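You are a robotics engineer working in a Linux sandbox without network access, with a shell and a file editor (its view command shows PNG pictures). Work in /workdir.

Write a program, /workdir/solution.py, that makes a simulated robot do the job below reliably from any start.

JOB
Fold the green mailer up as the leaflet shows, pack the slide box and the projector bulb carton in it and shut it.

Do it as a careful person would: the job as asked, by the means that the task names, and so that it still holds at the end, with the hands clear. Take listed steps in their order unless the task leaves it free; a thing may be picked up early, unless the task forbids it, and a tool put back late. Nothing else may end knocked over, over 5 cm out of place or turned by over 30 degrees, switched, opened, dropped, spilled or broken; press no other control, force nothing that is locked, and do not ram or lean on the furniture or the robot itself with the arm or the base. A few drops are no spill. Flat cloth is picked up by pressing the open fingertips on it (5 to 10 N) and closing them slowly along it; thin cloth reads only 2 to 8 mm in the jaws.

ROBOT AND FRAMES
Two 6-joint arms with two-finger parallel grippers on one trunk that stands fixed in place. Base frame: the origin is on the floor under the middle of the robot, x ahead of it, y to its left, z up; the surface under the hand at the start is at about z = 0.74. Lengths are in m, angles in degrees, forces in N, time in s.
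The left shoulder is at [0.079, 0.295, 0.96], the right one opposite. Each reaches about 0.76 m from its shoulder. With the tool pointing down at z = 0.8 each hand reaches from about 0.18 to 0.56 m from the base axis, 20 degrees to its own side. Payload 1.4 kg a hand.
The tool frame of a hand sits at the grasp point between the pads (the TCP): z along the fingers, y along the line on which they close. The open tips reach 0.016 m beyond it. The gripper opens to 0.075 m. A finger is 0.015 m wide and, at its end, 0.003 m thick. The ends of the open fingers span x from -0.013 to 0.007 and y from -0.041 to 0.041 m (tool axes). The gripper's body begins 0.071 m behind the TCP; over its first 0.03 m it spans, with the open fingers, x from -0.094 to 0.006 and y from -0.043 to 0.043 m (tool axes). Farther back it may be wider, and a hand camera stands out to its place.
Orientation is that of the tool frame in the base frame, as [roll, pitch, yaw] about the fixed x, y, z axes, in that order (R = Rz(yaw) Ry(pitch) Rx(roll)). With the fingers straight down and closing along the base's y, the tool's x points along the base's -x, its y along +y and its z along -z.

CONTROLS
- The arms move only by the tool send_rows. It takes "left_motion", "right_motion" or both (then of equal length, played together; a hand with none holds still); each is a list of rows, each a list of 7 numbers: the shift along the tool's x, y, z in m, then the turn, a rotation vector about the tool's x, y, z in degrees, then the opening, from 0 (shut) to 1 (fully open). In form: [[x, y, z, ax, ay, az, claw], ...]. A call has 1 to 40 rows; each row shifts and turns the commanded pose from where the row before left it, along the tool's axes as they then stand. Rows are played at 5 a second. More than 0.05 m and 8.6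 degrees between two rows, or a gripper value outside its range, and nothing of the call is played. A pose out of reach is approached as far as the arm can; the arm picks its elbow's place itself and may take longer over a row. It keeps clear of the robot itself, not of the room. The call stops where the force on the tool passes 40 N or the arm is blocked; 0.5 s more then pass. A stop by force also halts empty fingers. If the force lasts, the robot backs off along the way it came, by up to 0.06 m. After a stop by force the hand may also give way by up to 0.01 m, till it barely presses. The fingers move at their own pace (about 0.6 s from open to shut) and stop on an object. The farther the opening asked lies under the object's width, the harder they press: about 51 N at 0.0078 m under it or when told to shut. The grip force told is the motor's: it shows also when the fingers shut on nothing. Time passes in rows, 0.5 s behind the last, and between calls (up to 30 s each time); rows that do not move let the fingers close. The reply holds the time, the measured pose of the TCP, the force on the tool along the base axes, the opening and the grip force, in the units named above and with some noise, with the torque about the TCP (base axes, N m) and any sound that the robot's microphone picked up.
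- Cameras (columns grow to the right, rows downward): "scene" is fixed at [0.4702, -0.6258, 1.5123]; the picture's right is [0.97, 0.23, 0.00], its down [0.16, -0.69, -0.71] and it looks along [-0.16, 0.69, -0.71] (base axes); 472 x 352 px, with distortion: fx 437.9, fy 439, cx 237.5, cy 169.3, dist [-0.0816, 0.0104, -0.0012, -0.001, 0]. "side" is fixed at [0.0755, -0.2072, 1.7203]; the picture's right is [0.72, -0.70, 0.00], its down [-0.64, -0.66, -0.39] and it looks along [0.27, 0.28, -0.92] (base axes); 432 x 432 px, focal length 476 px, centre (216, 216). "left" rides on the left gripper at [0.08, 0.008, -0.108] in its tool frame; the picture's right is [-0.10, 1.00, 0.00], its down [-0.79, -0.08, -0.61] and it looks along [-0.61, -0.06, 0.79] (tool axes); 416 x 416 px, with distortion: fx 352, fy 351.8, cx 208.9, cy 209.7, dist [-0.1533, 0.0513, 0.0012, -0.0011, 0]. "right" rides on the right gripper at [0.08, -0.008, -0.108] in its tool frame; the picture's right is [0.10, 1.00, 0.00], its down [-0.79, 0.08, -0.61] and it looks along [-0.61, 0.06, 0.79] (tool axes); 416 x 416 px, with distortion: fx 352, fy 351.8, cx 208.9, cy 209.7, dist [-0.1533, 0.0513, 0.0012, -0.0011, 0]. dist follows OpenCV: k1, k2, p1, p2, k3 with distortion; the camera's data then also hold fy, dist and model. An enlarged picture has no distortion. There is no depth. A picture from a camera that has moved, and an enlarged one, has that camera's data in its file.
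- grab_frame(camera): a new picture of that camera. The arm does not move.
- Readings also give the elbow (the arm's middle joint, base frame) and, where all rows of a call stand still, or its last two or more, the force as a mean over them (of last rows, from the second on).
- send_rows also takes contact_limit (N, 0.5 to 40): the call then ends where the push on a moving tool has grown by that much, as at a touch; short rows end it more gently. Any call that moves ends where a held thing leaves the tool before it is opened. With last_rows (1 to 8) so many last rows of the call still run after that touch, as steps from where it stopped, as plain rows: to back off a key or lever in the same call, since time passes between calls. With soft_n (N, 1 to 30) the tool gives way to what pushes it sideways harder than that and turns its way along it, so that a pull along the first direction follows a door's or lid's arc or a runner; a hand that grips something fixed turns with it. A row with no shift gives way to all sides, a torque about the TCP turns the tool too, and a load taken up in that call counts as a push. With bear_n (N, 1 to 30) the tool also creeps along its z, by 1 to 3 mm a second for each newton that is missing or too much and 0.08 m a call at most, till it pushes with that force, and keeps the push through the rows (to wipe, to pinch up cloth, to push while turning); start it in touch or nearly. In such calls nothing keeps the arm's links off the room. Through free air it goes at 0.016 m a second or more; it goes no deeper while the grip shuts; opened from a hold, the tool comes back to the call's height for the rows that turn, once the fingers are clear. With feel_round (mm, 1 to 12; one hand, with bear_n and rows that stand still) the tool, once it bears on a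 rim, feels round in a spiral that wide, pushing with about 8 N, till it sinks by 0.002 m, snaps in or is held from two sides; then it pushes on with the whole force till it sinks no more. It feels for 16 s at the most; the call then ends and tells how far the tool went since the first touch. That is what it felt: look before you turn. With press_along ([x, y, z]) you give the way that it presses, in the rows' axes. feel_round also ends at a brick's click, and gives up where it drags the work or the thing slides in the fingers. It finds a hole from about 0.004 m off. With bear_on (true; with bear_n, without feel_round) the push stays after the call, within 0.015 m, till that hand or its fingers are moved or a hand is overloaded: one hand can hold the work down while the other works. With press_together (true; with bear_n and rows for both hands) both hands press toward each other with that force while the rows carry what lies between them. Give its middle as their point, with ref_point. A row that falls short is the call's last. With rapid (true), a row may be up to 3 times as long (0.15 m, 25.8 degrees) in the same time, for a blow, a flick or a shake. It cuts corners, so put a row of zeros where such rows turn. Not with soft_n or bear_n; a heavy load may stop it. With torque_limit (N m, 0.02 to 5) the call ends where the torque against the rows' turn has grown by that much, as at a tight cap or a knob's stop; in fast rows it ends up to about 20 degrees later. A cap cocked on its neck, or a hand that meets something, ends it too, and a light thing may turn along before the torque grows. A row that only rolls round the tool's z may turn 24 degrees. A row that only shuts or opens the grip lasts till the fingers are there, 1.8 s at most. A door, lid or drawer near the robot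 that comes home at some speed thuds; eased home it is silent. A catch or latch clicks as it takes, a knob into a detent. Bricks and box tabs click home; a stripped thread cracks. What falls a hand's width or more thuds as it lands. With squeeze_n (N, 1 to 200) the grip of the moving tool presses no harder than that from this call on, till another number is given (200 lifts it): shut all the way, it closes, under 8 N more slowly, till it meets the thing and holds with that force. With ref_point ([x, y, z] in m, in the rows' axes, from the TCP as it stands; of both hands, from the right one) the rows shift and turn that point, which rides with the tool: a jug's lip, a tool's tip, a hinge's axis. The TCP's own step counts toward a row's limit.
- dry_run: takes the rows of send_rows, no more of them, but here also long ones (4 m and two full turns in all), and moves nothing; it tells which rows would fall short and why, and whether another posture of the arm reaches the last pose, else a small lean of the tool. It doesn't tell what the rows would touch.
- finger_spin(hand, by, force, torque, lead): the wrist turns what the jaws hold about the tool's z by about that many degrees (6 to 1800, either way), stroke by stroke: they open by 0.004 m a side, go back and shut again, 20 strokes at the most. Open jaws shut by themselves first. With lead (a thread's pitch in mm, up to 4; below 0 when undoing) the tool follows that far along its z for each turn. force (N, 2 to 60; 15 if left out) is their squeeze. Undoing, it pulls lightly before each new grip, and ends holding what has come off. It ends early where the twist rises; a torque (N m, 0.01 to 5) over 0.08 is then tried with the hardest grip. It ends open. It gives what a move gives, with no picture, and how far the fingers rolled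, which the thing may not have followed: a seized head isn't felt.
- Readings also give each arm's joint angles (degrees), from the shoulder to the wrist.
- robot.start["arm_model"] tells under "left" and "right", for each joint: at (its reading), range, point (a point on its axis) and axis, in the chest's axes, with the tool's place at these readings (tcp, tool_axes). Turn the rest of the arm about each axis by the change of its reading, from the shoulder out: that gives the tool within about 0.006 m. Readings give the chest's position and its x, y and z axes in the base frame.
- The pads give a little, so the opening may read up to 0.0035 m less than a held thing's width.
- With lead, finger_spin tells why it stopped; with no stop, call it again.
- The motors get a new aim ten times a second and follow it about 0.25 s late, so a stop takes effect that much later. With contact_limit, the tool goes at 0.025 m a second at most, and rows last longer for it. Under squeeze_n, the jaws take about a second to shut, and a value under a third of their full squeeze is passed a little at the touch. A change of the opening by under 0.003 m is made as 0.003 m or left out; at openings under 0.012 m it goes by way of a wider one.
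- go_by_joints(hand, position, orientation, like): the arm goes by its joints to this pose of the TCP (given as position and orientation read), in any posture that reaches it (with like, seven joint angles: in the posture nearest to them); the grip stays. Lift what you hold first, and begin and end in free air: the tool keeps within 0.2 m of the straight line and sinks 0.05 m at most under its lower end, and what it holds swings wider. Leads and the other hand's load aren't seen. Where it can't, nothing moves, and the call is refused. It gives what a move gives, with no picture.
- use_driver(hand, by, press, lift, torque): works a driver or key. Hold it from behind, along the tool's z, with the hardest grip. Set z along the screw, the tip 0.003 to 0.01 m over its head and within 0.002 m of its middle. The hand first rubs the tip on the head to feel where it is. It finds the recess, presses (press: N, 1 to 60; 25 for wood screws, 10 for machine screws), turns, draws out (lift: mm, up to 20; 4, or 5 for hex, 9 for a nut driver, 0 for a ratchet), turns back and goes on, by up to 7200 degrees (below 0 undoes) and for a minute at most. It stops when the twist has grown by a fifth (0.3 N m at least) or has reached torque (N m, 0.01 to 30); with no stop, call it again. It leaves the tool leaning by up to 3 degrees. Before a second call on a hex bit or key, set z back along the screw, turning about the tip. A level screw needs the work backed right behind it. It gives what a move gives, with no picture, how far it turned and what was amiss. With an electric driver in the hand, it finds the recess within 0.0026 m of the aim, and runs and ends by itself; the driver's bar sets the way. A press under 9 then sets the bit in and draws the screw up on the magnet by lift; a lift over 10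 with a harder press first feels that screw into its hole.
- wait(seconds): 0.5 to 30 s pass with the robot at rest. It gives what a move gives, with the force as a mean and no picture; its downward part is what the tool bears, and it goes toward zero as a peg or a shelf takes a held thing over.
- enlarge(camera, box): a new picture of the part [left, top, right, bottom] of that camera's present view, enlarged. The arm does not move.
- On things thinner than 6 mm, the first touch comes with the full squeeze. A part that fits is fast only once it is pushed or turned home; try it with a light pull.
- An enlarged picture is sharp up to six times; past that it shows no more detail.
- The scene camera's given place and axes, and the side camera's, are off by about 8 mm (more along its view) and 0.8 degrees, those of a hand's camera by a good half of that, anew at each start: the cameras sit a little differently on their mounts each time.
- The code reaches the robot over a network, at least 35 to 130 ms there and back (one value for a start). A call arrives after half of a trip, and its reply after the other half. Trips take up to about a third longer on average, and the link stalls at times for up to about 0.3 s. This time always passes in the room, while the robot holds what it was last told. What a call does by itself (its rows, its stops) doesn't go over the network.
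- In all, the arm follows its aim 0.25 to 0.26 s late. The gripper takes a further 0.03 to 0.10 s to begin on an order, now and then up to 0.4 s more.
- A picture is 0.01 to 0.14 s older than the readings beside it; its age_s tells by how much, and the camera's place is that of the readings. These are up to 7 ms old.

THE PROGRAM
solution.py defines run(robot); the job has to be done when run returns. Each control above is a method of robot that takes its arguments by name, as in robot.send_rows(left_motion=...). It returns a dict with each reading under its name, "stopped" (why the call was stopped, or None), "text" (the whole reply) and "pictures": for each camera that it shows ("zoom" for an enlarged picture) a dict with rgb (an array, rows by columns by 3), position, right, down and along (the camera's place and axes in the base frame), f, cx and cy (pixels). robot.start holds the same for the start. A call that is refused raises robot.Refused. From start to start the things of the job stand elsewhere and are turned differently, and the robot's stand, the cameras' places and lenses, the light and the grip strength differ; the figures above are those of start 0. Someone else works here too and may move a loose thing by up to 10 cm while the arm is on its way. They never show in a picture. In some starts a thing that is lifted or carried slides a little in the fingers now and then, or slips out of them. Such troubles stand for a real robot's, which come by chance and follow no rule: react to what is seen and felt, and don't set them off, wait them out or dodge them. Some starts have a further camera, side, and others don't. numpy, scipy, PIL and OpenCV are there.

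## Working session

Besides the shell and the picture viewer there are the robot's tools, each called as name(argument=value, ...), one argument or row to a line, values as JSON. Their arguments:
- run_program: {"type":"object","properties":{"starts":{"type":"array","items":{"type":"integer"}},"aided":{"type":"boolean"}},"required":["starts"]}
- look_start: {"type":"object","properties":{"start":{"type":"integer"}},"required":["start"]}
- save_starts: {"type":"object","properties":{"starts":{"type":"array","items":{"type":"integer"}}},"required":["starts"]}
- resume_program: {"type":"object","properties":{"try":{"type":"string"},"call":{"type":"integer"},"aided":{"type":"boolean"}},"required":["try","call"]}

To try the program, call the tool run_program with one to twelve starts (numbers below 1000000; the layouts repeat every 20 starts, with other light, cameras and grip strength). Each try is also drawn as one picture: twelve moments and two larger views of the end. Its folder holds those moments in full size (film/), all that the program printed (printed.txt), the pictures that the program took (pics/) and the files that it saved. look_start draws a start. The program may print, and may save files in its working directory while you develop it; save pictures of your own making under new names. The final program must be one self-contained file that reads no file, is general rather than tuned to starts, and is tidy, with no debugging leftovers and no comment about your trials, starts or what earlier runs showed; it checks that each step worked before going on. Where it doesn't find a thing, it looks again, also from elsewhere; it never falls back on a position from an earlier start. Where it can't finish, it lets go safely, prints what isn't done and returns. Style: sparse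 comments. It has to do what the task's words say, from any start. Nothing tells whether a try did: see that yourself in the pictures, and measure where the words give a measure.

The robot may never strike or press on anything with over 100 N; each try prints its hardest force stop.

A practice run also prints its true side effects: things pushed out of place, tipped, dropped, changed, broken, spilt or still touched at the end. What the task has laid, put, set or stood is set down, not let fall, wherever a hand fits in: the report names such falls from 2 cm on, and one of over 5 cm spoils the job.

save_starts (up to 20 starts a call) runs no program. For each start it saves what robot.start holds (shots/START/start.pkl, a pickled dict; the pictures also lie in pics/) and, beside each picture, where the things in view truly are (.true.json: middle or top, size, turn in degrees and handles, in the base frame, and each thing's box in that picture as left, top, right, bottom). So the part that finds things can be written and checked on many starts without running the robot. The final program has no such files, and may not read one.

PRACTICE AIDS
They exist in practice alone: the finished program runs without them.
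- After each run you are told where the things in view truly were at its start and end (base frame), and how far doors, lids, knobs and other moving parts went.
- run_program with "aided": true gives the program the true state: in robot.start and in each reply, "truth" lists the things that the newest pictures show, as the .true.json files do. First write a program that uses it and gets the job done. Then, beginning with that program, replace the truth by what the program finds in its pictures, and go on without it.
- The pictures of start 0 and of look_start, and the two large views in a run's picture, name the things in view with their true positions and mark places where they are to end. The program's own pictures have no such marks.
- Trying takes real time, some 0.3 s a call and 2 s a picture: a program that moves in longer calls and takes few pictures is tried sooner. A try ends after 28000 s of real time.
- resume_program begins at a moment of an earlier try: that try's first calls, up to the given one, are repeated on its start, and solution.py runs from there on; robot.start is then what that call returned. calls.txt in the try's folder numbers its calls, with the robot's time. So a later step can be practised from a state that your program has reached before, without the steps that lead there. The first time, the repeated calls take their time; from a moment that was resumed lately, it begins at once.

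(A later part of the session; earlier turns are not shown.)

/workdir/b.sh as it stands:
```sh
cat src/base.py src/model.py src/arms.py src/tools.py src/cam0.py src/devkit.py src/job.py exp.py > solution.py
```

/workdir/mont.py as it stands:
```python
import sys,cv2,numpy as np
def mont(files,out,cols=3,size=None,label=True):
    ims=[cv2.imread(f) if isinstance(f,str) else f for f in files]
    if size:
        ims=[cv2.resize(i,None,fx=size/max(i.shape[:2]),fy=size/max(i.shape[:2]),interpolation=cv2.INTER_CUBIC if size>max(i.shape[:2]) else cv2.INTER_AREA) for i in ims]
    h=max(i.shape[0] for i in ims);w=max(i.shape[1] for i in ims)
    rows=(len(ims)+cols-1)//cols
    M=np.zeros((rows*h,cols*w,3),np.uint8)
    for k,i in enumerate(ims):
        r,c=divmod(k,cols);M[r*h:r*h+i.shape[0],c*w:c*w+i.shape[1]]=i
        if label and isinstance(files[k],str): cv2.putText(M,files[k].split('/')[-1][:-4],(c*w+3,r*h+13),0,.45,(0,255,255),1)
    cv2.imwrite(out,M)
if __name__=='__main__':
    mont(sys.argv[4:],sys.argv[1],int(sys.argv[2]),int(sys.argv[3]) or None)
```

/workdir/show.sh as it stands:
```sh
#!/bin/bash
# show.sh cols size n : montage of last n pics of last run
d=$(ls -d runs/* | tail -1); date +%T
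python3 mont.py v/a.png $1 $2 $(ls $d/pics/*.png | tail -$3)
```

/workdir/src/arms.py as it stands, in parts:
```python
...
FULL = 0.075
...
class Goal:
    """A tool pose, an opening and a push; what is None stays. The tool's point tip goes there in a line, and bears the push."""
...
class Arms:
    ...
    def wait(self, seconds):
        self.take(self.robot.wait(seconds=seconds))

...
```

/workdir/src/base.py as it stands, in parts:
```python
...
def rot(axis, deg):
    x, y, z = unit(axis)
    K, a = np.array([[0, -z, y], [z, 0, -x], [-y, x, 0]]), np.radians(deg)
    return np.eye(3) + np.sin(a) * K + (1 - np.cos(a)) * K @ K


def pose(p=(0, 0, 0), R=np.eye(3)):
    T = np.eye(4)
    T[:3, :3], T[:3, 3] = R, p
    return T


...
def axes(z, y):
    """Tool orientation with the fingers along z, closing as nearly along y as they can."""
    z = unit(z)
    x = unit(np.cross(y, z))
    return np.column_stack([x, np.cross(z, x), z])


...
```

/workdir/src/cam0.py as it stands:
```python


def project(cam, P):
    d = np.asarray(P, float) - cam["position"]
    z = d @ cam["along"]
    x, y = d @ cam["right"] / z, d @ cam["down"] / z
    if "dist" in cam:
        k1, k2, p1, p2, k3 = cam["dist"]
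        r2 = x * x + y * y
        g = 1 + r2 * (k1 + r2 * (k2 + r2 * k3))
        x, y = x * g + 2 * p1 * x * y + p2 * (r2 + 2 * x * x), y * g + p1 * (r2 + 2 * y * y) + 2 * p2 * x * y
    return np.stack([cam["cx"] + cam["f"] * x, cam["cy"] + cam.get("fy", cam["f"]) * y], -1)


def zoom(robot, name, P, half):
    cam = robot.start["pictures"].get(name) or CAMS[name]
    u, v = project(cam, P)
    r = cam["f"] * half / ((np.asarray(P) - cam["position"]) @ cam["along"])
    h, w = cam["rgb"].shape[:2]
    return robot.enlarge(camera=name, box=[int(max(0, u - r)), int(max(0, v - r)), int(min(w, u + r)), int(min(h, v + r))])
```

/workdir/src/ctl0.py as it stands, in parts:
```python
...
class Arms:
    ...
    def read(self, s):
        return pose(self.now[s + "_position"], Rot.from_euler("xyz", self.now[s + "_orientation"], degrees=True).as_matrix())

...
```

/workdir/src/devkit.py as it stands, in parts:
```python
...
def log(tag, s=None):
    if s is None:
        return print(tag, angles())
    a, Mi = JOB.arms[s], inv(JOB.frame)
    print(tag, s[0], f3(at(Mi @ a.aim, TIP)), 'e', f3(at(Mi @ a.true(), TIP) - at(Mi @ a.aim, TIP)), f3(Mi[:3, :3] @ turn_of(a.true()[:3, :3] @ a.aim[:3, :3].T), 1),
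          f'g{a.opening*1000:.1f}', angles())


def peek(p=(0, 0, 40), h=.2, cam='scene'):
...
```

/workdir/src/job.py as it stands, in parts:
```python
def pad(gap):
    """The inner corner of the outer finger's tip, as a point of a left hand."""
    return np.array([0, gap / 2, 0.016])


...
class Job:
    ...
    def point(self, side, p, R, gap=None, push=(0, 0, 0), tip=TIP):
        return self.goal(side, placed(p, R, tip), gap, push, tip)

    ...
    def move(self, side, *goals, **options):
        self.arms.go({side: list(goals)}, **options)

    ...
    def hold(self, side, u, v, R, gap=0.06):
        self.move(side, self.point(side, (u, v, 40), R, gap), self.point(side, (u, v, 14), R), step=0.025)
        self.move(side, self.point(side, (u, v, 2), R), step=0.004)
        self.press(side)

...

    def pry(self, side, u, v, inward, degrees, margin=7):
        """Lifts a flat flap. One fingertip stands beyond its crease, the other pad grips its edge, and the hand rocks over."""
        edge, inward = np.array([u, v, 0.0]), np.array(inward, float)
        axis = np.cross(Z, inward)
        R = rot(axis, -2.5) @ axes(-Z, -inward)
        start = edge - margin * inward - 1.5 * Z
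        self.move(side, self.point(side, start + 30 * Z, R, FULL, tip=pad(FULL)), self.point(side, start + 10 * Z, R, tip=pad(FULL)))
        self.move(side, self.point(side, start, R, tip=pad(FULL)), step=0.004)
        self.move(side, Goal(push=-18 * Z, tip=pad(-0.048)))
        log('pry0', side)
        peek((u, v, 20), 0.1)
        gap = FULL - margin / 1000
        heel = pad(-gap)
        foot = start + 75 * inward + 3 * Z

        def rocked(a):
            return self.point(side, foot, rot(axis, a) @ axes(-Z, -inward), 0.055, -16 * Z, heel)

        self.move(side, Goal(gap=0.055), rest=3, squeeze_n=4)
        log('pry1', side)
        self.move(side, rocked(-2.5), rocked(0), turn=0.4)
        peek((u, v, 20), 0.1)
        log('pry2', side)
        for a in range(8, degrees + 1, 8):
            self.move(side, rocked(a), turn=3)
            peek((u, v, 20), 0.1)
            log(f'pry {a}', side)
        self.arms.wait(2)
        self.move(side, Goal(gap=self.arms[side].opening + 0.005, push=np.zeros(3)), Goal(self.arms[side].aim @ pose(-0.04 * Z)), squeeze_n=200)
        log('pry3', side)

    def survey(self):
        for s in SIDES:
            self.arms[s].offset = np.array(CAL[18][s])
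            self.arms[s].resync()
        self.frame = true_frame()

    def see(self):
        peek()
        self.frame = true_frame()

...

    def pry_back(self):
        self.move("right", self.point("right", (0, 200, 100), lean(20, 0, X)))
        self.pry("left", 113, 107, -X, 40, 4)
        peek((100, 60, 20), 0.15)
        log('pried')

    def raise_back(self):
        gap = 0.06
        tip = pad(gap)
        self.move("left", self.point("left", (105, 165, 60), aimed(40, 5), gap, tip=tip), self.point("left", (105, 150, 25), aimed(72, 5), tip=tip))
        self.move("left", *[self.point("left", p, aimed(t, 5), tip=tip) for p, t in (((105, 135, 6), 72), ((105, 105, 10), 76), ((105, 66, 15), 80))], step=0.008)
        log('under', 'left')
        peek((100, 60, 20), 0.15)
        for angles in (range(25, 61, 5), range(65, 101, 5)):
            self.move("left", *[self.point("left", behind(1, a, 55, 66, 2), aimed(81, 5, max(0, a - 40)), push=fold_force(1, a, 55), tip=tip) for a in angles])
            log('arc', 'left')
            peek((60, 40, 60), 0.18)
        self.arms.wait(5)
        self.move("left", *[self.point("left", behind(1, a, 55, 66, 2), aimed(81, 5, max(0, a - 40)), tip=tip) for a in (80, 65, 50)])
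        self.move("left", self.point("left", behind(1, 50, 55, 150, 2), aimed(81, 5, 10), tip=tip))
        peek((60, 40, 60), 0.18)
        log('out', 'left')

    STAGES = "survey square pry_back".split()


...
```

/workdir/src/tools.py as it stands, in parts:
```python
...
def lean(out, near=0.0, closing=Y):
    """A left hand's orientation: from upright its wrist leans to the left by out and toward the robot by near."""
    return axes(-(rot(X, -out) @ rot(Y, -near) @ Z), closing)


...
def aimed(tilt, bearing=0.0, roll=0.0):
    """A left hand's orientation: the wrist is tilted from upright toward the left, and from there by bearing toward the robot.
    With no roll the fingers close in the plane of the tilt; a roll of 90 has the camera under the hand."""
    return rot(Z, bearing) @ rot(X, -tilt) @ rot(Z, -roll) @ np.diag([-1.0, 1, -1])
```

resume_program(
  try="031_start18",
  call=9,
  aided=true,
)

```text
start 18: the program ran to its end; ended at 46 s after 22 calls; force stops 0; side effects: none; picture: runs/039_start18/film.png
truly, at the start (base frame, m): green mailer middle [0.336, -0.103, 0.741], turned -91.0 degrees; slide box middle [0.49, 0.253, 0.749], turned -8.0 degrees; green mailer inside top [0.34, -0.103, 0.743], turned -91.0 degrees; projector bulb carton middle [0.543, -0.367, 0.749], turned -74.0 degrees; pump strainer middle [0.375, 0.65, 0.904], turned -90.0 degrees; pump housing middle [0.384, 0.642, 0.869], turned -90.0 degrees; pump gasket middle [0.375, 0.65, 0.841], turned -90.0 degrees; scrap tray middle [0.45, 0.415, 0.754], turned -90.0 degrees; worn impeller middle [0.27, 0.46, 0.753], turned -90.0 degrees; pump motor middle [0.375, 0.65, 0.828], turned -90.0 degrees; knurled panel nut middle [0.26, -0.551, 0.755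], turned -90.0 degrees; knurled panel nut middle [0.26, -0.609, 0.755], turned -90.0 degrees; cartridge fuse middle [0.321, -0.58, 0.761], turned -90.0 degrees; cartridge fuse middle [0.369, -0.58, 0.761], turned -90.0 degrees; fuse parts board middle [0.35, -0.58, 0.752], turned -90.0 degrees; main plug middle [0.44, -0.58, 0.772], turned -90.0 degrees
truly, at the end (base frame, m): green mailer middle [0.307, -0.02, 0.742], turned -94.0 degrees; slide box middle [0.49, 0.253, 0.749], turned -8.0 degrees; green mailer inside top [0.311, -0.021, 0.743], turned -94.0 degrees; projector bulb carton middle [0.543, -0.367, 0.749], turned -74.0 degrees; green mailer left outer wall middle [0.316, 0.095, 0.742], turned to -0.0 degrees (shut 90.0, open 0.0); green mailer left back ear middle [0.397, 0.076, 0.742], turned to 0.1 degrees (shut 90.0, open 0.0); green mailer left wall top middle [0.319, 0.131, 0.742], turned to 0.5 degrees (shut 90.0, open 0.0); green mailer left inner wall middle [0.322, 0.166, 0.742], turned to 0.0 degrees (shut 90.0, open 0.0); green mailer right inner wall middle [0.292, -0.206, 0.742], turned to 0.1 degrees (shut 90.0, open 0.0); green mailer right wall top middle [0.295, -0.172, 0.742], turned to -0.0 degrees (shut 90.0, open 0.0); green mailer back wall middle [0.391, -0.027, 0.742], turned to -0.0 degrees (shut 90.0, open 0.0); green mailer left front ear middle [0.233, 0.089, 0.742], turned to 0.1 degrees (shut 90.0, open 0.0); green mailer left lid wing middle [0.48, 0.062, 0.742], turned to 0.1 degrees (shut 90.0, open 0.0); green mailer right outer wall middle [0.298, -0.136, 0.742], turned to -0.0 degrees (shut 90.0, open 0.0); green mailer front wall middle [0.223, -0.014, 0.742], turned to 0.1 degrees (shut 90.0, open 0.0); green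 mailer right front ear middle [0.217, -0.116, 0.742], turned to 0.0 degrees (shut 90.0, open 0.0)
truly, parts that move: green mailer back wall turns from 90 (shut) to 0 (open) degrees: 0 at the start, 0 to 8.2 on the way, -0 at the end; green mailer front wall turns from 90 (shut) to 0 (open) degrees: 0.1 at the start, 0.1 to 0.1 on the way, 0.1 at the end; green mailer left outer wall turns from 90 (shut) to 0 (open) degrees: 0 at the start, 0 to 0 on the way, -0 at the end; green mailer right outer wall turns from 90 (shut) to 0 (open) degrees: 0 at the start, 0 to 0 on the way, -0 at the end; green mailer left back ear turns from 90 (shut) to 0 (open) degrees: 0.1 at the start, 0.1 to 7.3 on the way, 0.1 at the end; green mailer left front ear turns from 90 (shut) to 0 (open) degrees: 0.1 at the start, 0.1 to 0.1 on the way, 0.1 at the end; green mailer right back ear turns from 90 (shut) to 0 (open) degrees: 0 at the start, 0 to 0 on the way, 0 at the end; green mailer right front ear turns from 90 (shut) to 0 (open) degrees: 0 at the start, 0 to 0 on the way, 0 at the end
pry0 l [80 107 0] e [2 -2 -1] [0 -1 0] g74.6  | [0.305, -0.02, 0.741] y-4 t0
pry1 l [80 107 0] e [1 -2 -1] [-0 -1 0] g72.2  | [0.305, -0.02, 0.742] y-4 t0
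pry2 l [78 107 1] e [1 -3 -0] [-1 -0 0] g65.9 ba=1 Lbaea=2 | [0.306, -0.02, 0.742] y-4 t0
pry 8 l [77 107 6] e [1 -4 0] [-1 0 0] g65.6 ba=8 Lbaea=7 | [0.306, -0.02, 0.742] y-4 t0
pry 16 l [76 107 11] e [-2 -4 -1] [-1 0 0] g54.5  | [0.307, -0.02, 0.742] y-4 t0
pry 24 l [74 107 16] e [-2 -5 -2] [-2 1 -0] g54.2  | [0.307, -0.02, 0.742] y-4 t0
pry 32 l [72 107 20] e [-2 -6 -2] [-2 1 -0] g54.1  | [0.307, -0.02, 0.742] y-4 t0
pry 40 l [69 107 24] e [-2 -7 -3] [-2 1 -0] g53.9  | [0.307, -0.02, 0.742] y-4 t0
pry3 l [43 107 55] e [-0 0 1] [-0 -0 -0] g59.7  | [0.307, -0.02, 0.742] y-4 t0
pried  | [0.307, -0.02, 0.742] y-4 t0
== pry_back done at call 31, t=46
```

```bash
cd /workdir; python3 - <<'E'
s=open('src/job.py').read()
s=s.replace("self.move(side, Goal(push=-18 * Z, tip=pad(-0.048)))","self.move(side, Goal(push=-22 * Z, tip=pad(-0.048)))")
s=s.replace("0.055, -16 * Z, heel)","0.055, -20 * Z, heel)").replace("Goal(gap=0.055), rest=3, squeeze_n=4","Goal(gap=0.055), rest=6, squeeze_n=9")
a=s.index("        self.move(side, rocked(-2.5), rocked(0)"); b=s.index("        self.arms.wait(2)")
s=s[:a]+'''        self.move(side, rocked(-2.5), rocked(20), turn=3)
        peek((u, v, 20), 0.1)
        log('pry2', side)
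        self.move(side, rocked(degrees), turn=3)
        peek((u, v, 20), 0.1)
        log('pry2', side)
'''+s[b:]
open('src/job.py','w').write(s)
E
sh b.sh
```

```text
(no output)
```

resume_program(
  try="031_start18",
  call=9,
  aided=true,
)

```text
start 18: the program ran to its end; ended at 42 s after 14 calls; force stops 0; side effects: none; picture: runs/040_start18/film.png
truly, at the start (base frame, m): green mailer middle [0.336, -0.103, 0.741], turned -91.0 degrees; slide box middle [0.49, 0.253, 0.749], turned -8.0 degrees; green mailer inside top [0.34, -0.103, 0.743], turned -91.0 degrees; projector bulb carton middle [0.543, -0.367, 0.749], turned -74.0 degrees; pump strainer middle [0.375, 0.65, 0.904], turned -90.0 degrees; pump housing middle [0.384, 0.642, 0.869], turned -90.0 degrees; pump gasket middle [0.375, 0.65, 0.841], turned -90.0 degrees; scrap tray middle [0.45, 0.415, 0.754], turned -90.0 degrees; worn impeller middle [0.27, 0.46, 0.753], turned -90.0 degrees; pump motor middle [0.375, 0.65, 0.828], turned -90.0 degrees; knurled panel nut middle [0.26, -0.551, 0.755], turned -90.0 degrees; knurled panel nut middle [0.26, -0.609, 0.755], turned -90.0 degrees; cartridge fuse middle [0.321, -0.58, 0.761], turned -90.0 degrees; cartridge fuse middle [0.369, -0.58, 0.761], turned -90.0 degrees; fuse parts board middle [0.35, -0.58, 0.752], turned -90.0 degrees; main plug middle [0.44, -0.58, 0.772], turned -90.0 degrees
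truly, at the end (base frame, m): green mailer middle [0.307, -0.02, 0.744], turned -95.0 degrees; slide box middle [0.49, 0.253, 0.749], turned -8.0 degrees; green mailer inside top [0.311, -0.021, 0.746], turned -95.0 degrees; projector bulb carton middle [0.543, -0.367, 0.749], turned -74.0 degrees; green mailer left outer wall middle [0.316, 0.095, 0.744], turned to -0.0 degrees (shut 90.0, open 0.0); green mailer left back ear middle [0.397, 0.075, 0.742], turned to -0.1 degrees (shut 90.0, open 0.0); green mailer left wall top middle [0.319, 0.131, 0.744], turned to 0.4 degrees (shut 90.0, open 0.0); green mailer left inner wall middle [0.321, 0.166, 0.745], turned to 0.0 degrees (shut 90.0, open 0.0); green mailer right inner wall middle [0.292, -0.207, 0.744], turned to 0.1 degrees (shut 90.0, open 0.0); green mailer right wall top middle [0.295, -0.172, 0.744], turned to -0.0 degrees (shut 90.0, open 0.0); green mailer left front ear middle [0.233, 0.088, 0.749], turned to 0.7 degrees (shut 90.0, open 0.0); green mailer back wall middle [0.39, -0.027, 0.742], turned to 4.2 degrees (shut 90.0, open 0.0); green mailer left lid wing middle [0.48, 0.062, 0.742], turned to 0.1 degrees (shut 90.0, open 0.0); green mailer right outer wall middle [0.297, -0.136, 0.744], turned to -0.0 degrees (shut 90.0, open 0.0); green mailer front wall middle [0.223, -0.014, 0.749], turned to 0.2 degrees (shut 90.0, open 0.0); green mailer right front ear middle [0.216, -0.116, 0.749], turned to 0.0 degrees (shut 90.0, open 0.0)
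truly, parts that move: green mailer back wall turns from 90 (shut) to 0 (open) degrees: 0 at the start, 0 to 20.7 on the way, 4.2 at the end; green mailer front wall turns from 90 (shut) to 0 (open) degrees: 0.1 at the start, 0.1 to 0.2 on the way, 0.2 at the end; green mailer left outer wall turns from 90 (shut) to 0 (open) degrees: 0 at the start, 0 to 0.3 on the way, -0 at the end; green mailer right outer wall turns from 90 (shut) to 0 (open) degrees: 0 at the start, 0 to 0 on the way, -0 at the end; green mailer left back ear turns from 90 (shut) to 0 (open) degrees: 0.1 at the start, -0.1 to 11.8 on the way, -0.1 at the end; green mailer left front ear turns from 90 (shut) to 0 (open) degrees: 0.1 at the start, 0.1 to 0.7 on the way, 0.7 at the end; green mailer right back ear turns from 90 (shut) to 0 (open) degrees: 0 at the start, 0 to 0 on the way, 0 at the end; green mailer right front ear turns from 90 (shut) to 0 (open) degrees: 0 at the start, 0 to 0 on the way, 0 at the end
pry0 l [80 107 0] e [1 -2 -1] [0 -1 -0] g74.6  | [0.305, -0.02, 0.742] y-4 t0
pry1 l [80 107 0] e [2 -2 -1] [-0 -1 -0] g64.3  | [0.308, -0.02, 0.742] y-5 t0
pry2 l [75 107 14] e [4 -6 1] [-2 -1 -0] g63.4 ba=21 Lbaea=12 | [0.308, -0.02, 0.742] y-5 t0
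pry2 l [69 107 24] e [-0 -7 -4] [-2 1 -0] g54.3 ba=4 Lfrea=1 li=-2 | [0.307, -0.02, 0.742] y-5 t0
pry3 l [43 107 55] e [0 -1 1] [-0 -0 0] g60.0 ba=4 Lfrea=1 | [0.307, -0.02, 0.743] y-5 t2
pried ba=4 Lfrea=1 | [0.307, -0.02, 0.744] y-5 t2
== pry_back done at call 23, t=42
```

```bash
cd /workdir; python3 - <<'E'
s=open('src/job.py').read()
a=s.index("        self.move(side, rocked(-2.5), rocked(20)"); b=s.index("        self.arms.wait(2)")
s=s[:a]+'''        self.move(side, rocked(-2.5), rocked(degrees), turn=6)
        log('pry2', side)
        for k in range(3):
            peek((u, v, 20), 0.05)
            self.arms.wait(0.5)
            log('pry2', side)
'''+s[b:]
open('src/job.py','w').write(s)
E
sh b.sh
```

```text
(no output)
```

resume_program(
  try="031_start18",
  call=9,
  aided=true,
)

```text
start 18: the program ran to its end; ended at 43 s after 17 calls; force stops 0; side effects: none; picture: runs/041_start18/film.png
truly, at the start (base frame, m): green mailer middle [0.336, -0.103, 0.741], turned -91.0 degrees; slide box middle [0.49, 0.253, 0.749], turned -8.0 degrees; green mailer inside top [0.34, -0.103, 0.743], turned -91.0 degrees; projector bulb carton middle [0.543, -0.367, 0.749], turned -74.0 degrees; pump strainer middle [0.375, 0.65, 0.904], turned -90.0 degrees; pump housing middle [0.384, 0.642, 0.869], turned -90.0 degrees; pump gasket middle [0.375, 0.65, 0.841], turned -90.0 degrees; scrap tray middle [0.45, 0.415, 0.754], turned -90.0 degrees; worn impeller middle [0.27, 0.46, 0.753], turned -90.0 degrees; pump motor middle [0.375, 0.65, 0.828], turned -90.0 degrees; knurled panel nut middle [0.26, -0.551, 0.755], turned -90.0 degrees; knurled panel nut middle [0.26, -0.609, 0.755], turned -90.0 degrees; cartridge fuse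 middle [0.321, -0.58, 0.761], turned -90.0 degrees; cartridge fuse middle [0.369, -0.58, 0.761], turned -90.0 degrees; fuse parts board middle [0.35, -0.58, 0.752], turned -90.0 degrees; main plug middle [0.44, -0.58, 0.772], turned -90.0 degrees
truly, at the end (base frame, m): green mailer middle [0.305, -0.02, 0.742], turned -95.0 degrees; slide box middle [0.49, 0.253, 0.749], turned -8.0 degrees; green mailer inside top [0.309, -0.021, 0.743], turned -95.0 degrees; projector bulb carton middle [0.543, -0.367, 0.749], turned -74.0 degrees; green mailer left outer wall middle [0.314, 0.095, 0.742], turned to -0.0 degrees (shut 90.0, open 0.0); green mailer left back ear middle [0.395, 0.075, 0.745], turned to -0.2 degrees (shut 90.0, open 0.0); green mailer left wall top middle [0.317, 0.131, 0.742], turned to 0.5 degrees (shut 90.0, open 0.0); green mailer left inner wall middle [0.32, 0.166, 0.742], turned to -0.0 degrees (shut 90.0, open 0.0); green mailer right inner wall middle [0.29, -0.207, 0.742], turned to 0.1 degrees (shut 90.0, open 0.0); green mailer right wall top middle [0.293, -0.172, 0.742], turned to -0.0 degrees (shut 90.0, open 0.0); green mailer back wall middle [0.389, -0.027, 0.745], turned to 6.5 degrees (shut 90.0, open 0.0); green mailer left front ear middle [0.231, 0.088, 0.742], turned to 1.1 degrees (shut 90.0, open 0.0); green mailer left lid wing middle [0.477, 0.062, 0.753], turned to 0.1 degrees (shut 90.0, open 0.0); green mailer right outer wall middle [0.296, -0.136, 0.742], turned to 0.0 degrees (shut 90.0, open 0.0); green mailer front wall middle [0.221, -0.014, 0.742], turned to 0.2 degrees (shut 90.0, open 0.0); green mailer lid middle [0.47, -0.033, 0.753], turned to -1.5 degrees (shut 90.0, open 0.0)
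truly, parts that move: green mailer back wall turns from 90 (shut) to 0 (open) degrees: 0 at the start, 0 to 6.5 on the way, 6.5 at the end; green mailer front wall turns from 90 (shut) to 0 (open) degrees: 0.1 at the start, 0.1 to 0.2 on the way, 0.2 at the end; green mailer left outer wall turns from 90 (shut) to 0 (open) degrees: 0 at the start, 0 to 0 on the way, -0 at the end; green mailer right outer wall turns from 90 (shut) to 0 (open) degrees: 0 at the start, 0 to 0 on the way, 0 at the end; green mailer left back ear turns from 90 (shut) to 0 (open) degrees: 0.1 at the start, -0.2 to 0.1 on the way, -0.2 at the end; green mailer left front ear turns from 90 (shut) to 0 (open) degrees: 0.1 at the start, 0.1 to 1.1 on the way, 1.1 at the end; green mailer right back ear turns from 90 (shut) to 0 (open) degrees: 0 at the start, 0 to 0 on the way, 0 at the end; green mailer right front ear turns from 90 (shut) to 0 (open) degrees: 0 at the start, 0 to 0 on the way, 0 at the end
pry0 l [80 107 0] e [1 -2 -1] [0 -1 0] g74.5  | [0.305, -0.02, 0.742] y-4 t0
pry1 l [80 107 0] e [1 -2 -1] [-0 -1 0] g66.1  | [0.307, -0.02, 0.742] y-5 t0
pry2 l [69 107 24] e [-1 -7 -4] [-2 1 -0] g53.6 ba=6 Lfrea=1 li=-2 | [0.305, -0.02, 0.742] y-5 t0
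pry2 l [69 107 24] e [-1 -7 -4] [-2 1 -0] g53.6 ba=6 Lfrea=1 li=-2 | [0.305, -0.02, 0.742] y-5 t0
pry2 l [69 107 24] e [-1 -7 -4] [-2 1 -0] g53.5 ba=6 Lfrea=1 li=-2 | [0.305, -0.02, 0.742] y-5 t0
pry2 l [69 107 24] e [-1 -7 -4] [-2 1 -0] g53.5 ba=6 Lfrea=1 li=-2 | [0.305, -0.02, 0.742] y-5 t0
pry3 l [43 107 55] e [1 0 -0] [-0 -0 -0] g59.5 ba=6 Lfrea=1 li=-2 | [0.305, -0.02, 0.742] y-5 t1
pried ba=6 Lfrea=1 li=-2 | [0.305, -0.02, 0.742] y-5 t1
== pry_back done at call 26, t=43
```

```bash
cd /workdir; python3 - <<'E'
s=open('src/job.py').read()
a=s.index("    def pry(self"); b=s.index("    def survey")
s=s[:a]+'''    def pry(self, side, u, v, inward, degrees, margin=5, squeeze=8, tilt=2.5):
        """Lifts a flat flap. One fingertip stands beyond its crease, the other pad grips its edge, and the hand rocks over."""
        edge, inward = np.array([u, v, 0.0]), np.array(inward, float)
        axis, upright = np.cross(Z, inward), axes(-Z, -inward)
        R = rot(axis, -tilt) @ upright
        start = edge - margin * inward - 1.5 * Z
        self.move(side, self.point(side, start + 40 * Z, R, FULL, tip=pad(FULL)), self.point(side, start + 10 * Z, R, tip=pad(FULL)))
        self.move(side, self.point(side, start, R, tip=pad(FULL)), Goal(push=-20 * Z, tip=pad(-0.048)), step=0.004)
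        log('pry0', side)
        self.move(side, Goal(gap=0.04), rest=6, squeeze_n=squeeze)
        log('pry1', side)
        self.arms.wait(1)
        log('pry1', side)
        gap = self.arms[side].opening
        foot = start + 75 * inward + 3 * Z
        for a in (5, 12, 20, degrees):
            self.move(side, self.point(side, foot, rot(axis, a) @ upright, 0.04, -18 * Z, pad(-gap)), turn=3)
            peek((u, v if side == "left" else -v, 20), 0.1)
            log(f'pry {a}', side)
        self.arms.wait(2)
        self.move(side, Goal(gap=self.arms[side].opening + 0.005, push=np.zeros(3)), Goal(self.arms[side].aim @ pose(-0.06 * Z)), squeeze_n=200)
        self.see()
        log('pry3', side)

'''+s[b:]
open('src/job.py','w').write(s)
E
cat > exp.py <<'E'
def test(self):
    self.move("right", self.point("right", (0, 200, 100), lean(20, 0, X)))
    self.pry("left", 80, 127.2, -Y, 28, squeeze=8)
    self.pry("left", -78, 127.2, -Y, 28, squeeze=5)
    self.pry("left", 0, 218.3, -Y, 30, squeeze=8)
Job.test=test
Job.STAGES="survey square test".split()
E
sh b.sh
```

```text
(no output)
```

resume_program(
  try="031_start18",
  call=9,
  aided=true,
)

```text
start 18: the program ran to its end; ended at 42 s after 15 calls; force stops 0; side effects: ml box back is still touched; picture: runs/042_start18/film.png
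truly, at the start (base frame, m): green mailer middle [0.336, -0.103, 0.741], turned -91.0 degrees; slide box middle [0.49, 0.253, 0.749], turned -8.0 degrees; green mailer inside top [0.34, -0.103, 0.743], turned -91.0 degrees; projector bulb carton middle [0.543, -0.367, 0.749], turned -74.0 degrees; pump strainer middle [0.375, 0.65, 0.904], turned -90.0 degrees; pump housing middle [0.384, 0.642, 0.869], turned -90.0 degrees; pump gasket middle [0.375, 0.65, 0.841], turned -90.0 degrees; scrap tray middle [0.45, 0.415, 0.754], turned -90.0 degrees; worn impeller middle [0.27, 0.46, 0.753], turned -90.0 degrees; pump motor middle [0.375, 0.65, 0.828], turned -90.0 degrees; knurled panel nut middle [0.26, -0.551, 0.755], turned -90.0 degrees; knurled panel nut middle [0.26, -0.609, 0.755], turned -90.0 degrees; cartridge fuse middle [0.321, -0.58, 0.761], turned -90.0 degrees; cartridge fuse middle [0.369, -0.58, 0.761], turned -90.0 degrees; fuse parts board middle [0.35, -0.58, 0.752], turned -90.0 degrees; main plug middle [0.44, -0.58, 0.772], turned -90.0 degrees
truly, at the end (base frame, m): green mailer middle [0.306, -0.02, 0.742], turned -94.0 degrees; slide box middle [0.49, 0.253, 0.749], turned -8.0 degrees; green mailer inside top [0.31, -0.02, 0.743], turned -94.0 degrees; projector bulb carton middle [0.543, -0.367, 0.749], turned -74.0 degrees; green mailer left back ear middle [0.395, 0.076, 0.745], turned to 10.2 degrees (shut 90.0, open 0.0); green mailer back wall middle [0.39, -0.026, 0.741], turned to -0.0 degrees (shut 90.0, open 0.0); green mailer left lid wing middle [0.478, 0.063, 0.742], turned to 0.3 degrees (shut 90.0, open 0.0); green mailer left outer wall middle [0.314, 0.096, 0.742], turned to 0.0 degrees (shut 90.0, open 0.0);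 green mailer left wall top middle [0.317, 0.131, 0.742], turned to -0.0 degrees (shut 90.0, open 0.0); green mailer lid middle [0.472, -0.032, 0.742], turned to 0.1 degrees (shut 90.0, open 0.0); green mailer right inner wall middle [0.292, -0.206, 0.742], turned to 0.0 degrees (shut 90.0, open 0.0); green mailer right wall top middle [0.295, -0.172, 0.742], turned to -0.0 degrees (shut 90.0, open 0.0); green mailer left inner wall middle [0.319, 0.166, 0.742], turned to -0.0 degrees (shut 90.0, open 0.0); green mailer right outer wall middle [0.297, -0.136, 0.742], turned to -0.0 degrees (shut 90.0, open 0.0); green mailer left front ear middle [0.231, 0.088, 0.742], turned to 0.1 degrees (shut 90.0, open 0.0); green mailer right front ear middle [0.216, -0.116, 0.742], turned to 0.0 degrees (shut 90.0, open 0.0)
truly, parts that move: green mailer back wall turns from 90 (shut) to 0 (open) degrees: 0 at the start, 0 to 0.1 on the way, -0 at the end; green mailer front wall turns from 90 (shut) to 0 (open) degrees: 0.1 at the start, 0.1 to 0.1 on the way, 0.1 at the end; green mailer left outer wall turns from 90 (shut) to 0 (open) degrees: 0 at the start, 0 to 0.1 on the way, 0 at the end; green mailer right outer wall turns from 90 (shut) to 0 (open) degrees: 0 at the start, 0 to 0.1 on the way, -0 at the end; green mailer left back ear turns from 90 (shut) to 0 (open) degrees: 0.1 at the start, 0.1 to 28.9 on the way, 10.2 at the end; green mailer left front ear turns from 90 (shut) to 0 (open) degrees: 0.1 at the start, 0.1 to 0.1 on the way, 0.1 at the end; green mailer right back ear turns from 90 (shut) to 0 (open) degrees: 0 at the start, 0 to 0 on the way, 0 at the end; green mailer right front ear turns from 90 (shut) to 0 (open) degrees: 0 at the start, 0 to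 0 on the way, 0 at the end
pry0 l [80 95 0] e [2 0 -2] [1 -1 0] g74.8  | [0.305, -0.02, 0.742] y-4 t0
pry1 l [80 95 0] e [2 0 -2] [1 -1 0] g73.0  | [0.305, -0.02, 0.742] y-4 t0
pry1 l [80 95 0] e [2 0 -2] [1 -1 0] g72.9  | [0.305, -0.02, 0.742] y-4 t0
pry 5 l [80 94 5] e [1 0 -2] [-0 -0 -0] g70.2 Lbaea=10 | [0.305, -0.02, 0.742] y-4 t0
pry 12 l [80 93 9] e [0 1 -2] [0 -0 -0] g66.5 Lbaea=21 | [0.305, -0.02, 0.742] y-4 t0
pry 20 l [80 91 14] e [0 3 -2] [1 -0 -0] g57.2 Lbaea=10 | [0.305, -0.022, 0.742] y-4 t0
pry 28 l [80 89 19] e [-0 -3 -9] [-0 -0 0] g38.2 Lbaea=10 | [0.306, -0.02, 0.742] y-4 t0
TROUBLE the left hand cannot reach [0.39  0.042 0.801] ([ 43.  73.  36.  90. 112.  42.])
end Lbaea=10 | [0.306, -0.02, 0.742] y-4 t0
```

```bash
cd /workdir; python3 - <<'E'
s=open('src/job.py').read()
a=s.index("    def pry(self"); b=s.index("    def survey")
s=s[:a]+'''    def pry(self, side, u, v, inward, degrees, margin=5, squeeze=14, tilt=2.0, near=0):
        """Lifts a flat flap. One fingertip stands beyond its crease, the other pad grips its edge, and the hand rocks over."""
        edge, inward = np.array([u, v, 0.0]), np.array(inward, float)
        axis = np.cross(Z, inward)
        upright = axes(-Z, inward if inward @ X > 0.5 else -inward)
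        sign = -1 if inward @ X > 0.5 else 1
        R = rot(axis, -tilt) @ upright
        start = edge - margin * inward - 1.5 * Z
        toe = pad(sign * FULL)
        self.move(side, self.point(side, start + 40 * Z, R, FULL, tip=toe), self.point(side, start + 10 * Z, R, tip=toe))
        self.move(side, self.point(side, start, R, tip=toe), Goal(push=-25 * Z, tip=pad(-0.05 * sign * (1 if side == "left" else -1))), step=0.004)
        log('pry0', side)
        self.move(side, Goal(gap=0.05), rest=5, squeeze_n=squeeze)
        log('pry1', side)
        gap = self.arms[side].opening
        foot = start + 75 * inward + 3 * Z
        rocked = [self.point(side, foot, rot(axis, a) @ upright, 0.045, -22 * Z, pad(-sign * gap)) for a in (-0.5, 2, 6, degrees)]
        self.move(side, *rocked, turn=7)
        for k in range(2):
            peek((u, v if side == "left" else -v, 20), 0.1)
            log('pry2', side)
            self.arms.wait(1.5)
        self.move(side, Goal(gap=self.arms[side].opening + 0.005, push=np.zeros(3)), Goal(pose(0.03 * Z) @ self.arms[side].aim), squeeze_n=200)
        self.see()
        log('pry3', side)

'''+s[b:]
open('src/job.py','w').write(s)
E
cat > exp.py <<'E'
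def test(self):
    self.move("right", self.point("right", (0, 200, 100), lean(20, 0, X)))
    self.pry("left", 0, 218.3, -Y, 30)
    self.pry("left", 113, 107, -X, 40, 4)
    self.pry("left", -116.3, 45, X, 30, 4)
Job.test=test
Job.STAGES="survey square test".split()
E
sh b.sh
```

```text
(no output)
```

resume_program(
  try="031_start18",
  call=9,
  aided=true,
)

```text
start 18: the program ran to its end; ended at 60 s after 23 calls; force stops 0; side effects: none; picture: runs/043_start18/film.png
truly, at the start (base frame, m): green mailer middle [0.336, -0.103, 0.741], turned -91.0 degrees; slide box middle [0.49, 0.253, 0.749], turned -8.0 degrees; green mailer inside top [0.34, -0.103, 0.743], turned -91.0 degrees; projector bulb carton middle [0.543, -0.367, 0.749], turned -74.0 degrees; pump strainer middle [0.375, 0.65, 0.904], turned -90.0 degrees; pump housing middle [0.384, 0.642, 0.869], turned -90.0 degrees; pump gasket middle [0.375, 0.65, 0.841], turned -90.0 degrees; scrap tray middle [0.45, 0.415, 0.754], turned -90.0 degrees; worn impeller middle [0.27, 0.46, 0.753], turned -90.0 degrees; pump motor middle [0.375, 0.65, 0.828], turned -90.0 degrees; knurled panel nut middle [0.26, -0.551, 0.755], turned -90.0 degrees; knurled panel nut middle [0.26, -0.609, 0.755], turned -90.0 degrees; cartridge fuse middle [0.321, -0.58, 0.761], turned -90.0 degrees; cartridge fuse middle [0.369, -0.58, 0.761], turned -90.0 degrees; fuse parts board middle [0.35, -0.58, 0.752], turned -90.0 degrees; main plug middle [0.44, -0.58, 0.772], turned -90.0 degrees
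truly, at the end (base frame, m): green mailer middle [0.303, -0.022, 0.742], turned -95.0 degrees; slide box middle [0.49, 0.253, 0.749], turned -8.0 degrees; green mailer inside top [0.307, -0.023, 0.743], turned -95.0 degrees; projector bulb carton middle [0.543, -0.367, 0.749], turned -74.0 degrees; green mailer left front ear middle [0.229, 0.087, 0.742], turned to 1.3 degrees (shut 90.0, open 0.0); green mailer front wall middle [0.22, -0.016, 0.742], turned to 0.1 degrees (shut 90.0, open 0.0); green mailer left outer wall middle [0.312, 0.093, 0.742], turned to -0.0 degrees (shut 90.0, open 0.0); green mailer right inner wall middle [0.288, -0.209, 0.742], turned to 0.1 degrees (shut 90.0, open 0.0); green mailer left wall top middle [0.315, 0.129, 0.742], turned to 0.5 degrees (shut 90.0, open 0.0); green mailer right wall top middle [0.291, -0.174, 0.742], turned to -0.0 degrees (shut 90.0, open 0.0); green mailer right outer wall middle [0.293, -0.138, 0.742], turned to -0.0 degrees (shut 90.0, open 0.0); green mailer left inner wall middle [0.318, 0.164, 0.742], turned to 0.5 degrees (shut 90.0, open 0.0); green mailer left back ear middle [0.393, 0.073, 0.749], turned to 0.2 degrees (shut 90.0, open 0.0); green mailer back wall middle [0.386, -0.029, 0.749], turned to 14.0 degrees (shut 90.0, open 0.0); green mailer right front ear middle [0.212, -0.118, 0.742], turned to 0.0 degrees (shut 90.0, open 0.0); green mailer right back ear middle [0.376, -0.131, 0.749], turned to 0.0 degrees (shut 90.0, open 0.0)
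truly, parts that move: green mailer back wall turns from 90 (shut) to 0 (open) degrees: 0 at the start, 0 to 39.1 on the way, 14 at the end; green mailer front wall turns from 90 (shut) to 0 (open) degrees: 0.1 at the start, 0.1 to 0.1 on the way, 0.1 at the end; green mailer left outer wall turns from 90 (shut) to 0 (open) degrees: 0 at the start, 0 to 2.2 on the way, -0 at the end; green mailer right outer wall turns from 90 (shut) to 0 (open) degrees: 0 at the start, -0.1 to 0 on the way, -0 at the end; green mailer left back ear turns from 90 (shut) to 0 (open) degrees: 0.1 at the start, 0.1 to 11 on the way, 0.2 at the end; green mailer left front ear turns from 90 (shut) to 0 (open) degrees: 0.1 at the start, 0.1 to 2 on the way, 1.3 at the end; green mailer right back ear turns from 90 (shut) to 0 (open) degrees: 0 at the start, 0 to 0 on the way, 0 at the end; green mailer right front ear turns from 90 (shut) to 0 (open) degrees: 0 at the start, 0 to 0 on the way, 0 at the end
pry0 l [0 186 -0] e [2 2 -0] [3 -1 -0] g74.5  | [0.305, -0.02, 0.741] y-4 t0
pry1 l [0 186 -0] e [2 6 0] [3 -1 -0] g50.5  | [0.305, -0.02, 0.742] y-4 t0
pry2 l [0 170 14] e [-1 10 -1] [2 0 -0] g44.9 Lin=1 Lto=-1 | [0.305, -0.02, 0.742] y-4 t0
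pry2 l [0 170 14] e [-1 10 -1] [2 0 -0] g44.8 Lin=1 Lto=-1 | [0.305, -0.02, 0.742] y-4 t0
pry3 l [-0 173 44] e [3 2 1] [1 -0 -0] g50.6  | [0.305, -0.023, 0.742] y-4 t0
pry0 l [80 107 -0] e [0 -2 -1] [-0 -0 0] g72.5  | [0.305, -0.023, 0.742] y-4 t0
pry1 l [80 107 -0] e [0 -2 -1] [-0 -0 0] g66.7  | [0.307, -0.023, 0.742] y-4 t0
pry2 l [68 107 23] e [1 -7 -2] [-3 0 0] g57.8 ba=39 Lbaea=11 Lfrea=2 Lou=2 | [0.304, -0.023, 0.745] y-5 t2
pry2 l [68 107 23] e [2 -7 -2] [-3 0 -0] g57.3 ba=39 Lbaea=10 Lfrea=2 Lou=2 | [0.304, -0.022, 0.745] y-5 t2
pry3 l [68 107 53] e [-1 0 1] [0 -0 0] g62.0 ba=14 Lfrea=1 | [0.303, -0.022, 0.742] y-5 t0
TROUBLE a move ended early: left hand out of reach, approached as far as the arm can: row 6 (row 6: the arm would meet the robot's body; short by 0.021 m and 5.0 degrees)
end ba=14 Lfrea=1 | [0.303, -0.022, 0.742] y-5 t0
```

```bash
cd /workdir
python3 - <<'E'
s=open('src/job.py').read()
a=s.index("    def pry(self"); b=s.index("    def survey")
s=s[:a]+'''    def pry(self, side, u, v, inward, degrees, margin=5):
        """Lifts a flat flap. One fingertip stands beyond its crease, the other pad grips its edge, and the hand rocks over."""
        way = -1 if inward @ X > 0.5 else 1
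        axis, upright = np.cross(Z, inward), axes(-Z, -way * inward)
        R, toe = rot(axis, -3) @ upright, pad(way * FULL)
        start = np.array([u, v, -1.5]) - margin * inward
        foot = start + 75 * inward + 3 * Z
        self.move(side, self.point(side, start + 40 * Z, R, FULL, tip=toe), self.point(side, start + 10 * Z, R, tip=toe))
        self.move(side, self.point(side, start, R, tip=toe), self.point(side, start + 55 * inward + 2.5 * Z, R, push=-25 * Z, tip=pad(-way * 0.035)), step=0.004)
        log('pry0', side)

        def rocked(a):
            return self.point(side, foot, rot(axis, a) @ upright, 0.045, -22 * Z, pad(-way * (FULL - margin / 1000)))

        self.move(side, Goal(gap=0.045), rocked(1), turn=0.5, squeeze_n=8)
        log('pry1', side)
        self.move(side, rocked(4), rocked(degrees), turn=7, rest=8, squeeze_n=14)
        peek((u, v if side == "left" else -v, 20), 0.1)
        log('pry2', side)
        self.move(side, Goal(gap=self.arms[side].opening + 0.005, push=np.zeros(3)), Goal(pose(0.03 * Z) @ self.arms[side].aim), squeeze_n=200)
        self.see()
        log('pry3', side)

'''+s[b:]
a=s.index("    def pry_back"); b=s.index("    def raise_back")
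s=s[:a]+'''    def pry_back(self):
        self.move("right", self.point("right", (0, 200, 100), lean(20, 0, X)))
        self.pry("left", 113, 107, -X, 48, 4)

'''+s[b:]
s=s.replace('''        self.move("left", self.point("left", (105, 165, 60), aimed(40, 5), gap, tip=tip), self.point("left", (105, 150, 25), aimed(72, 5), tip=tip))
''','''        self.move("left", self.point("left", (70, 165, 70), aimed(30, 25), gap, tip=tip), self.point("left", (105, 150, 25), aimed(72, 5), tip=tip))
        self.hold("right", -15, 55, lean(35, 0, X))
''')
s=s.replace('pry_back".split()','pry_back raise_back".split()')
open('src/job.py','w').write(s)
E
: > exp.py; sh b.sh
```

```text
(no output)
```

resume_program(
  try="031_start18",
  call=9,
  aided=true,
)

```text
start 18: the program ran to its end; ended at 68 s after 24 calls; force stops 0; side effects: ml box is still touched; picture: runs/044_start18/film.png
truly, at the start (base frame, m): green mailer middle [0.336, -0.103, 0.741], turned -91.0 degrees; slide box middle [0.49, 0.253, 0.749], turned -8.0 degrees; green mailer inside top [0.34, -0.103, 0.743], turned -91.0 degrees; projector bulb carton middle [0.543, -0.367, 0.749], turned -74.0 degrees; pump strainer middle [0.375, 0.65, 0.904], turned -90.0 degrees; pump housing middle [0.384, 0.642, 0.869], turned -90.0 degrees; pump gasket middle [0.375, 0.65, 0.841], turned -90.0 degrees; scrap tray middle [0.45, 0.415, 0.754], turned -90.0 degrees; worn impeller middle [0.27, 0.46, 0.753], turned -90.0 degrees; pump motor middle [0.375, 0.65, 0.828], turned -90.0 degrees; knurled panel nut middle [0.26, -0.551, 0.755], turned -90.0 degrees; knurled panel nut middle [0.26, -0.609, 0.755], turned -90.0 degrees; cartridge fuse middle [0.321, -0.58, 0.761], turned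 -90.0 degrees; cartridge fuse middle [0.369, -0.58, 0.761], turned -90.0 degrees; fuse parts board middle [0.35, -0.58, 0.752], turned -90.0 degrees; main plug middle [0.44, -0.58, 0.772], turned -90.0 degrees
truly, at the end (base frame, m): green mailer middle [0.303, -0.019, 0.741], turned -93.0 degrees; slide box middle [0.49, 0.253, 0.749], turned -8.0 degrees; green mailer inside top [0.307, -0.019, 0.743], turned -93.0 degrees; projector bulb carton middle [0.543, -0.367, 0.749], turned -74.0 degrees; green mailer right outer wall middle [0.297, -0.135, 0.742], turned to 0.8 degrees (shut 90.0, open 0.0); green mailer left lid wing middle [0.441, 0.07, 0.822], turned to 0.1 degrees (shut 90.0, open 0.0); green mailer left back ear middle [0.381, 0.08, 0.764], turned to 1.0 degrees (shut 90.0, open 0.0); green mailer right front ear middle [0.215, -0.117, 0.742], turned to 0.7 degrees (shut 90.0, open 0.0); green mailer right wall top middle [0.295, -0.17, 0.742], turned to 0.0 degrees (shut 90.0, open 0.0); green mailer right back ear middle [0.371, -0.125, 0.764], turned to 0.0 degrees (shut 90.0, open 0.0); green mailer front wall middle [0.219, -0.014, 0.742], turned to 0.2 degrees (shut 90.0, open 0.0); green mailer back wall middle [0.377, -0.023, 0.765], turned to 45.3 degrees (shut 90.0, open 0.0); green mailer right inner wall middle [0.293, -0.205, 0.743], turned to 0.1 degrees (shut 90.0, open 0.0); green mailer left wall top middle [0.311, 0.133, 0.742], turned to -0.1 degrees (shut 90.0, open 0.0); green mailer left inner wall middle [0.313, 0.168, 0.742], turned to 0.0 degrees (shut 90.0, open 0.0); green mailer left outer wall middle [0.309, 0.097, 0.742], turned to -0.0 degrees (shut 90.0, open 0.0)
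truly, parts that move: green mailer back wall turns from 90 (shut) to 0 (open) degrees: 0 at the start, 0 to 89.5 on the way, 45.3 at the end; green mailer front wall turns from 90 (shut) to 0 (open) degrees: 0.1 at the start, 0.1 to 0.3 on the way, 0.2 at the end; green mailer left outer wall turns from 90 (shut) to 0 (open) degrees: 0 at the start, -0.1 to 1.5 on the way, -0 at the end; green mailer right outer wall turns from 90 (shut) to 0 (open) degrees: 0 at the start, -0.2 to 1 on the way, 0.8 at the end; green mailer left back ear turns from 90 (shut) to 0 (open) degrees: 0.1 at the start, -0.3 to 10.8 on the way, 1 at the end; green mailer left front ear turns from 90 (shut) to 0 (open) degrees: 0.1 at the start, 0.1 to 1.4 on the way, 1.3 at the end; green mailer right back ear turns from 90 (shut) to 0 (open) degrees: 0 at the start, 0 to 0 on the way, 0 at the end; green mailer right front ear turns from 90 (shut) to 0 (open) degrees: 0 at the start, 0 to 0.7 on the way, 0.7 at the end
pry0 l [79 107 0] e [2 -3 -1] [0 -1 0] g74.5  | [0.305, -0.02, 0.742] y-4 t0
pry1 l [77 107 2] e [5 -3 0] [-1 -1 0] g63.1 ba=4 Lbaea=3 Lto=1 | [0.308, -0.02, 0.742] y-5 t0
pry2 l [66 107 28] e [2 -9 -4] [-3 1 -0] g57.3 ba=46 Lbaea=11 Lfrea=1 Lou=2 Lto=1 | [0.306, -0.02, 0.744] y-5 t1
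pry3 l [64 108 58] e [1 0 2] [0 -0 -0] g61.9 ba=16 Lfrea=1 Lto=1 | [0.307, -0.021, 0.756] y-4 t16
== pry_back done at call 18, t=38
press 18
under l [105 61 45] e [1 1 -1] [1 -0 1] g62.0 ba=21 Lbaea=8 Lto=1 | [0.305, -0.02, 0.741] y-4 t0
arc l [71 61 74] e [6 1 -5] [1 -1 2] g59.3 ba=53 Lbaea=8 Lto=1 Rfrea=1 Rou=1 | [0.304, -0.02, 0.742] y-4 t1
arc l [18 61 69] e [9 1 2] [1 -0 2] g59.4 ba=90 Lbaea=3 li=-3 Rfrea=1 Rou=1 | [0.303, -0.019, 0.742] y-3 t0
out l [84 145 70] e [-1 1 -3] [-0 0 -0] g59.0 ba=45 Lbaea=1 Rfrea=1 Rou=1 | [0.303, -0.019, 0.741] y-3 t0
== raise_back done at call 33, t=68
```

```bash
cd /workdir; ./show.sh 3 420 6
```

```text
22:40:31
```

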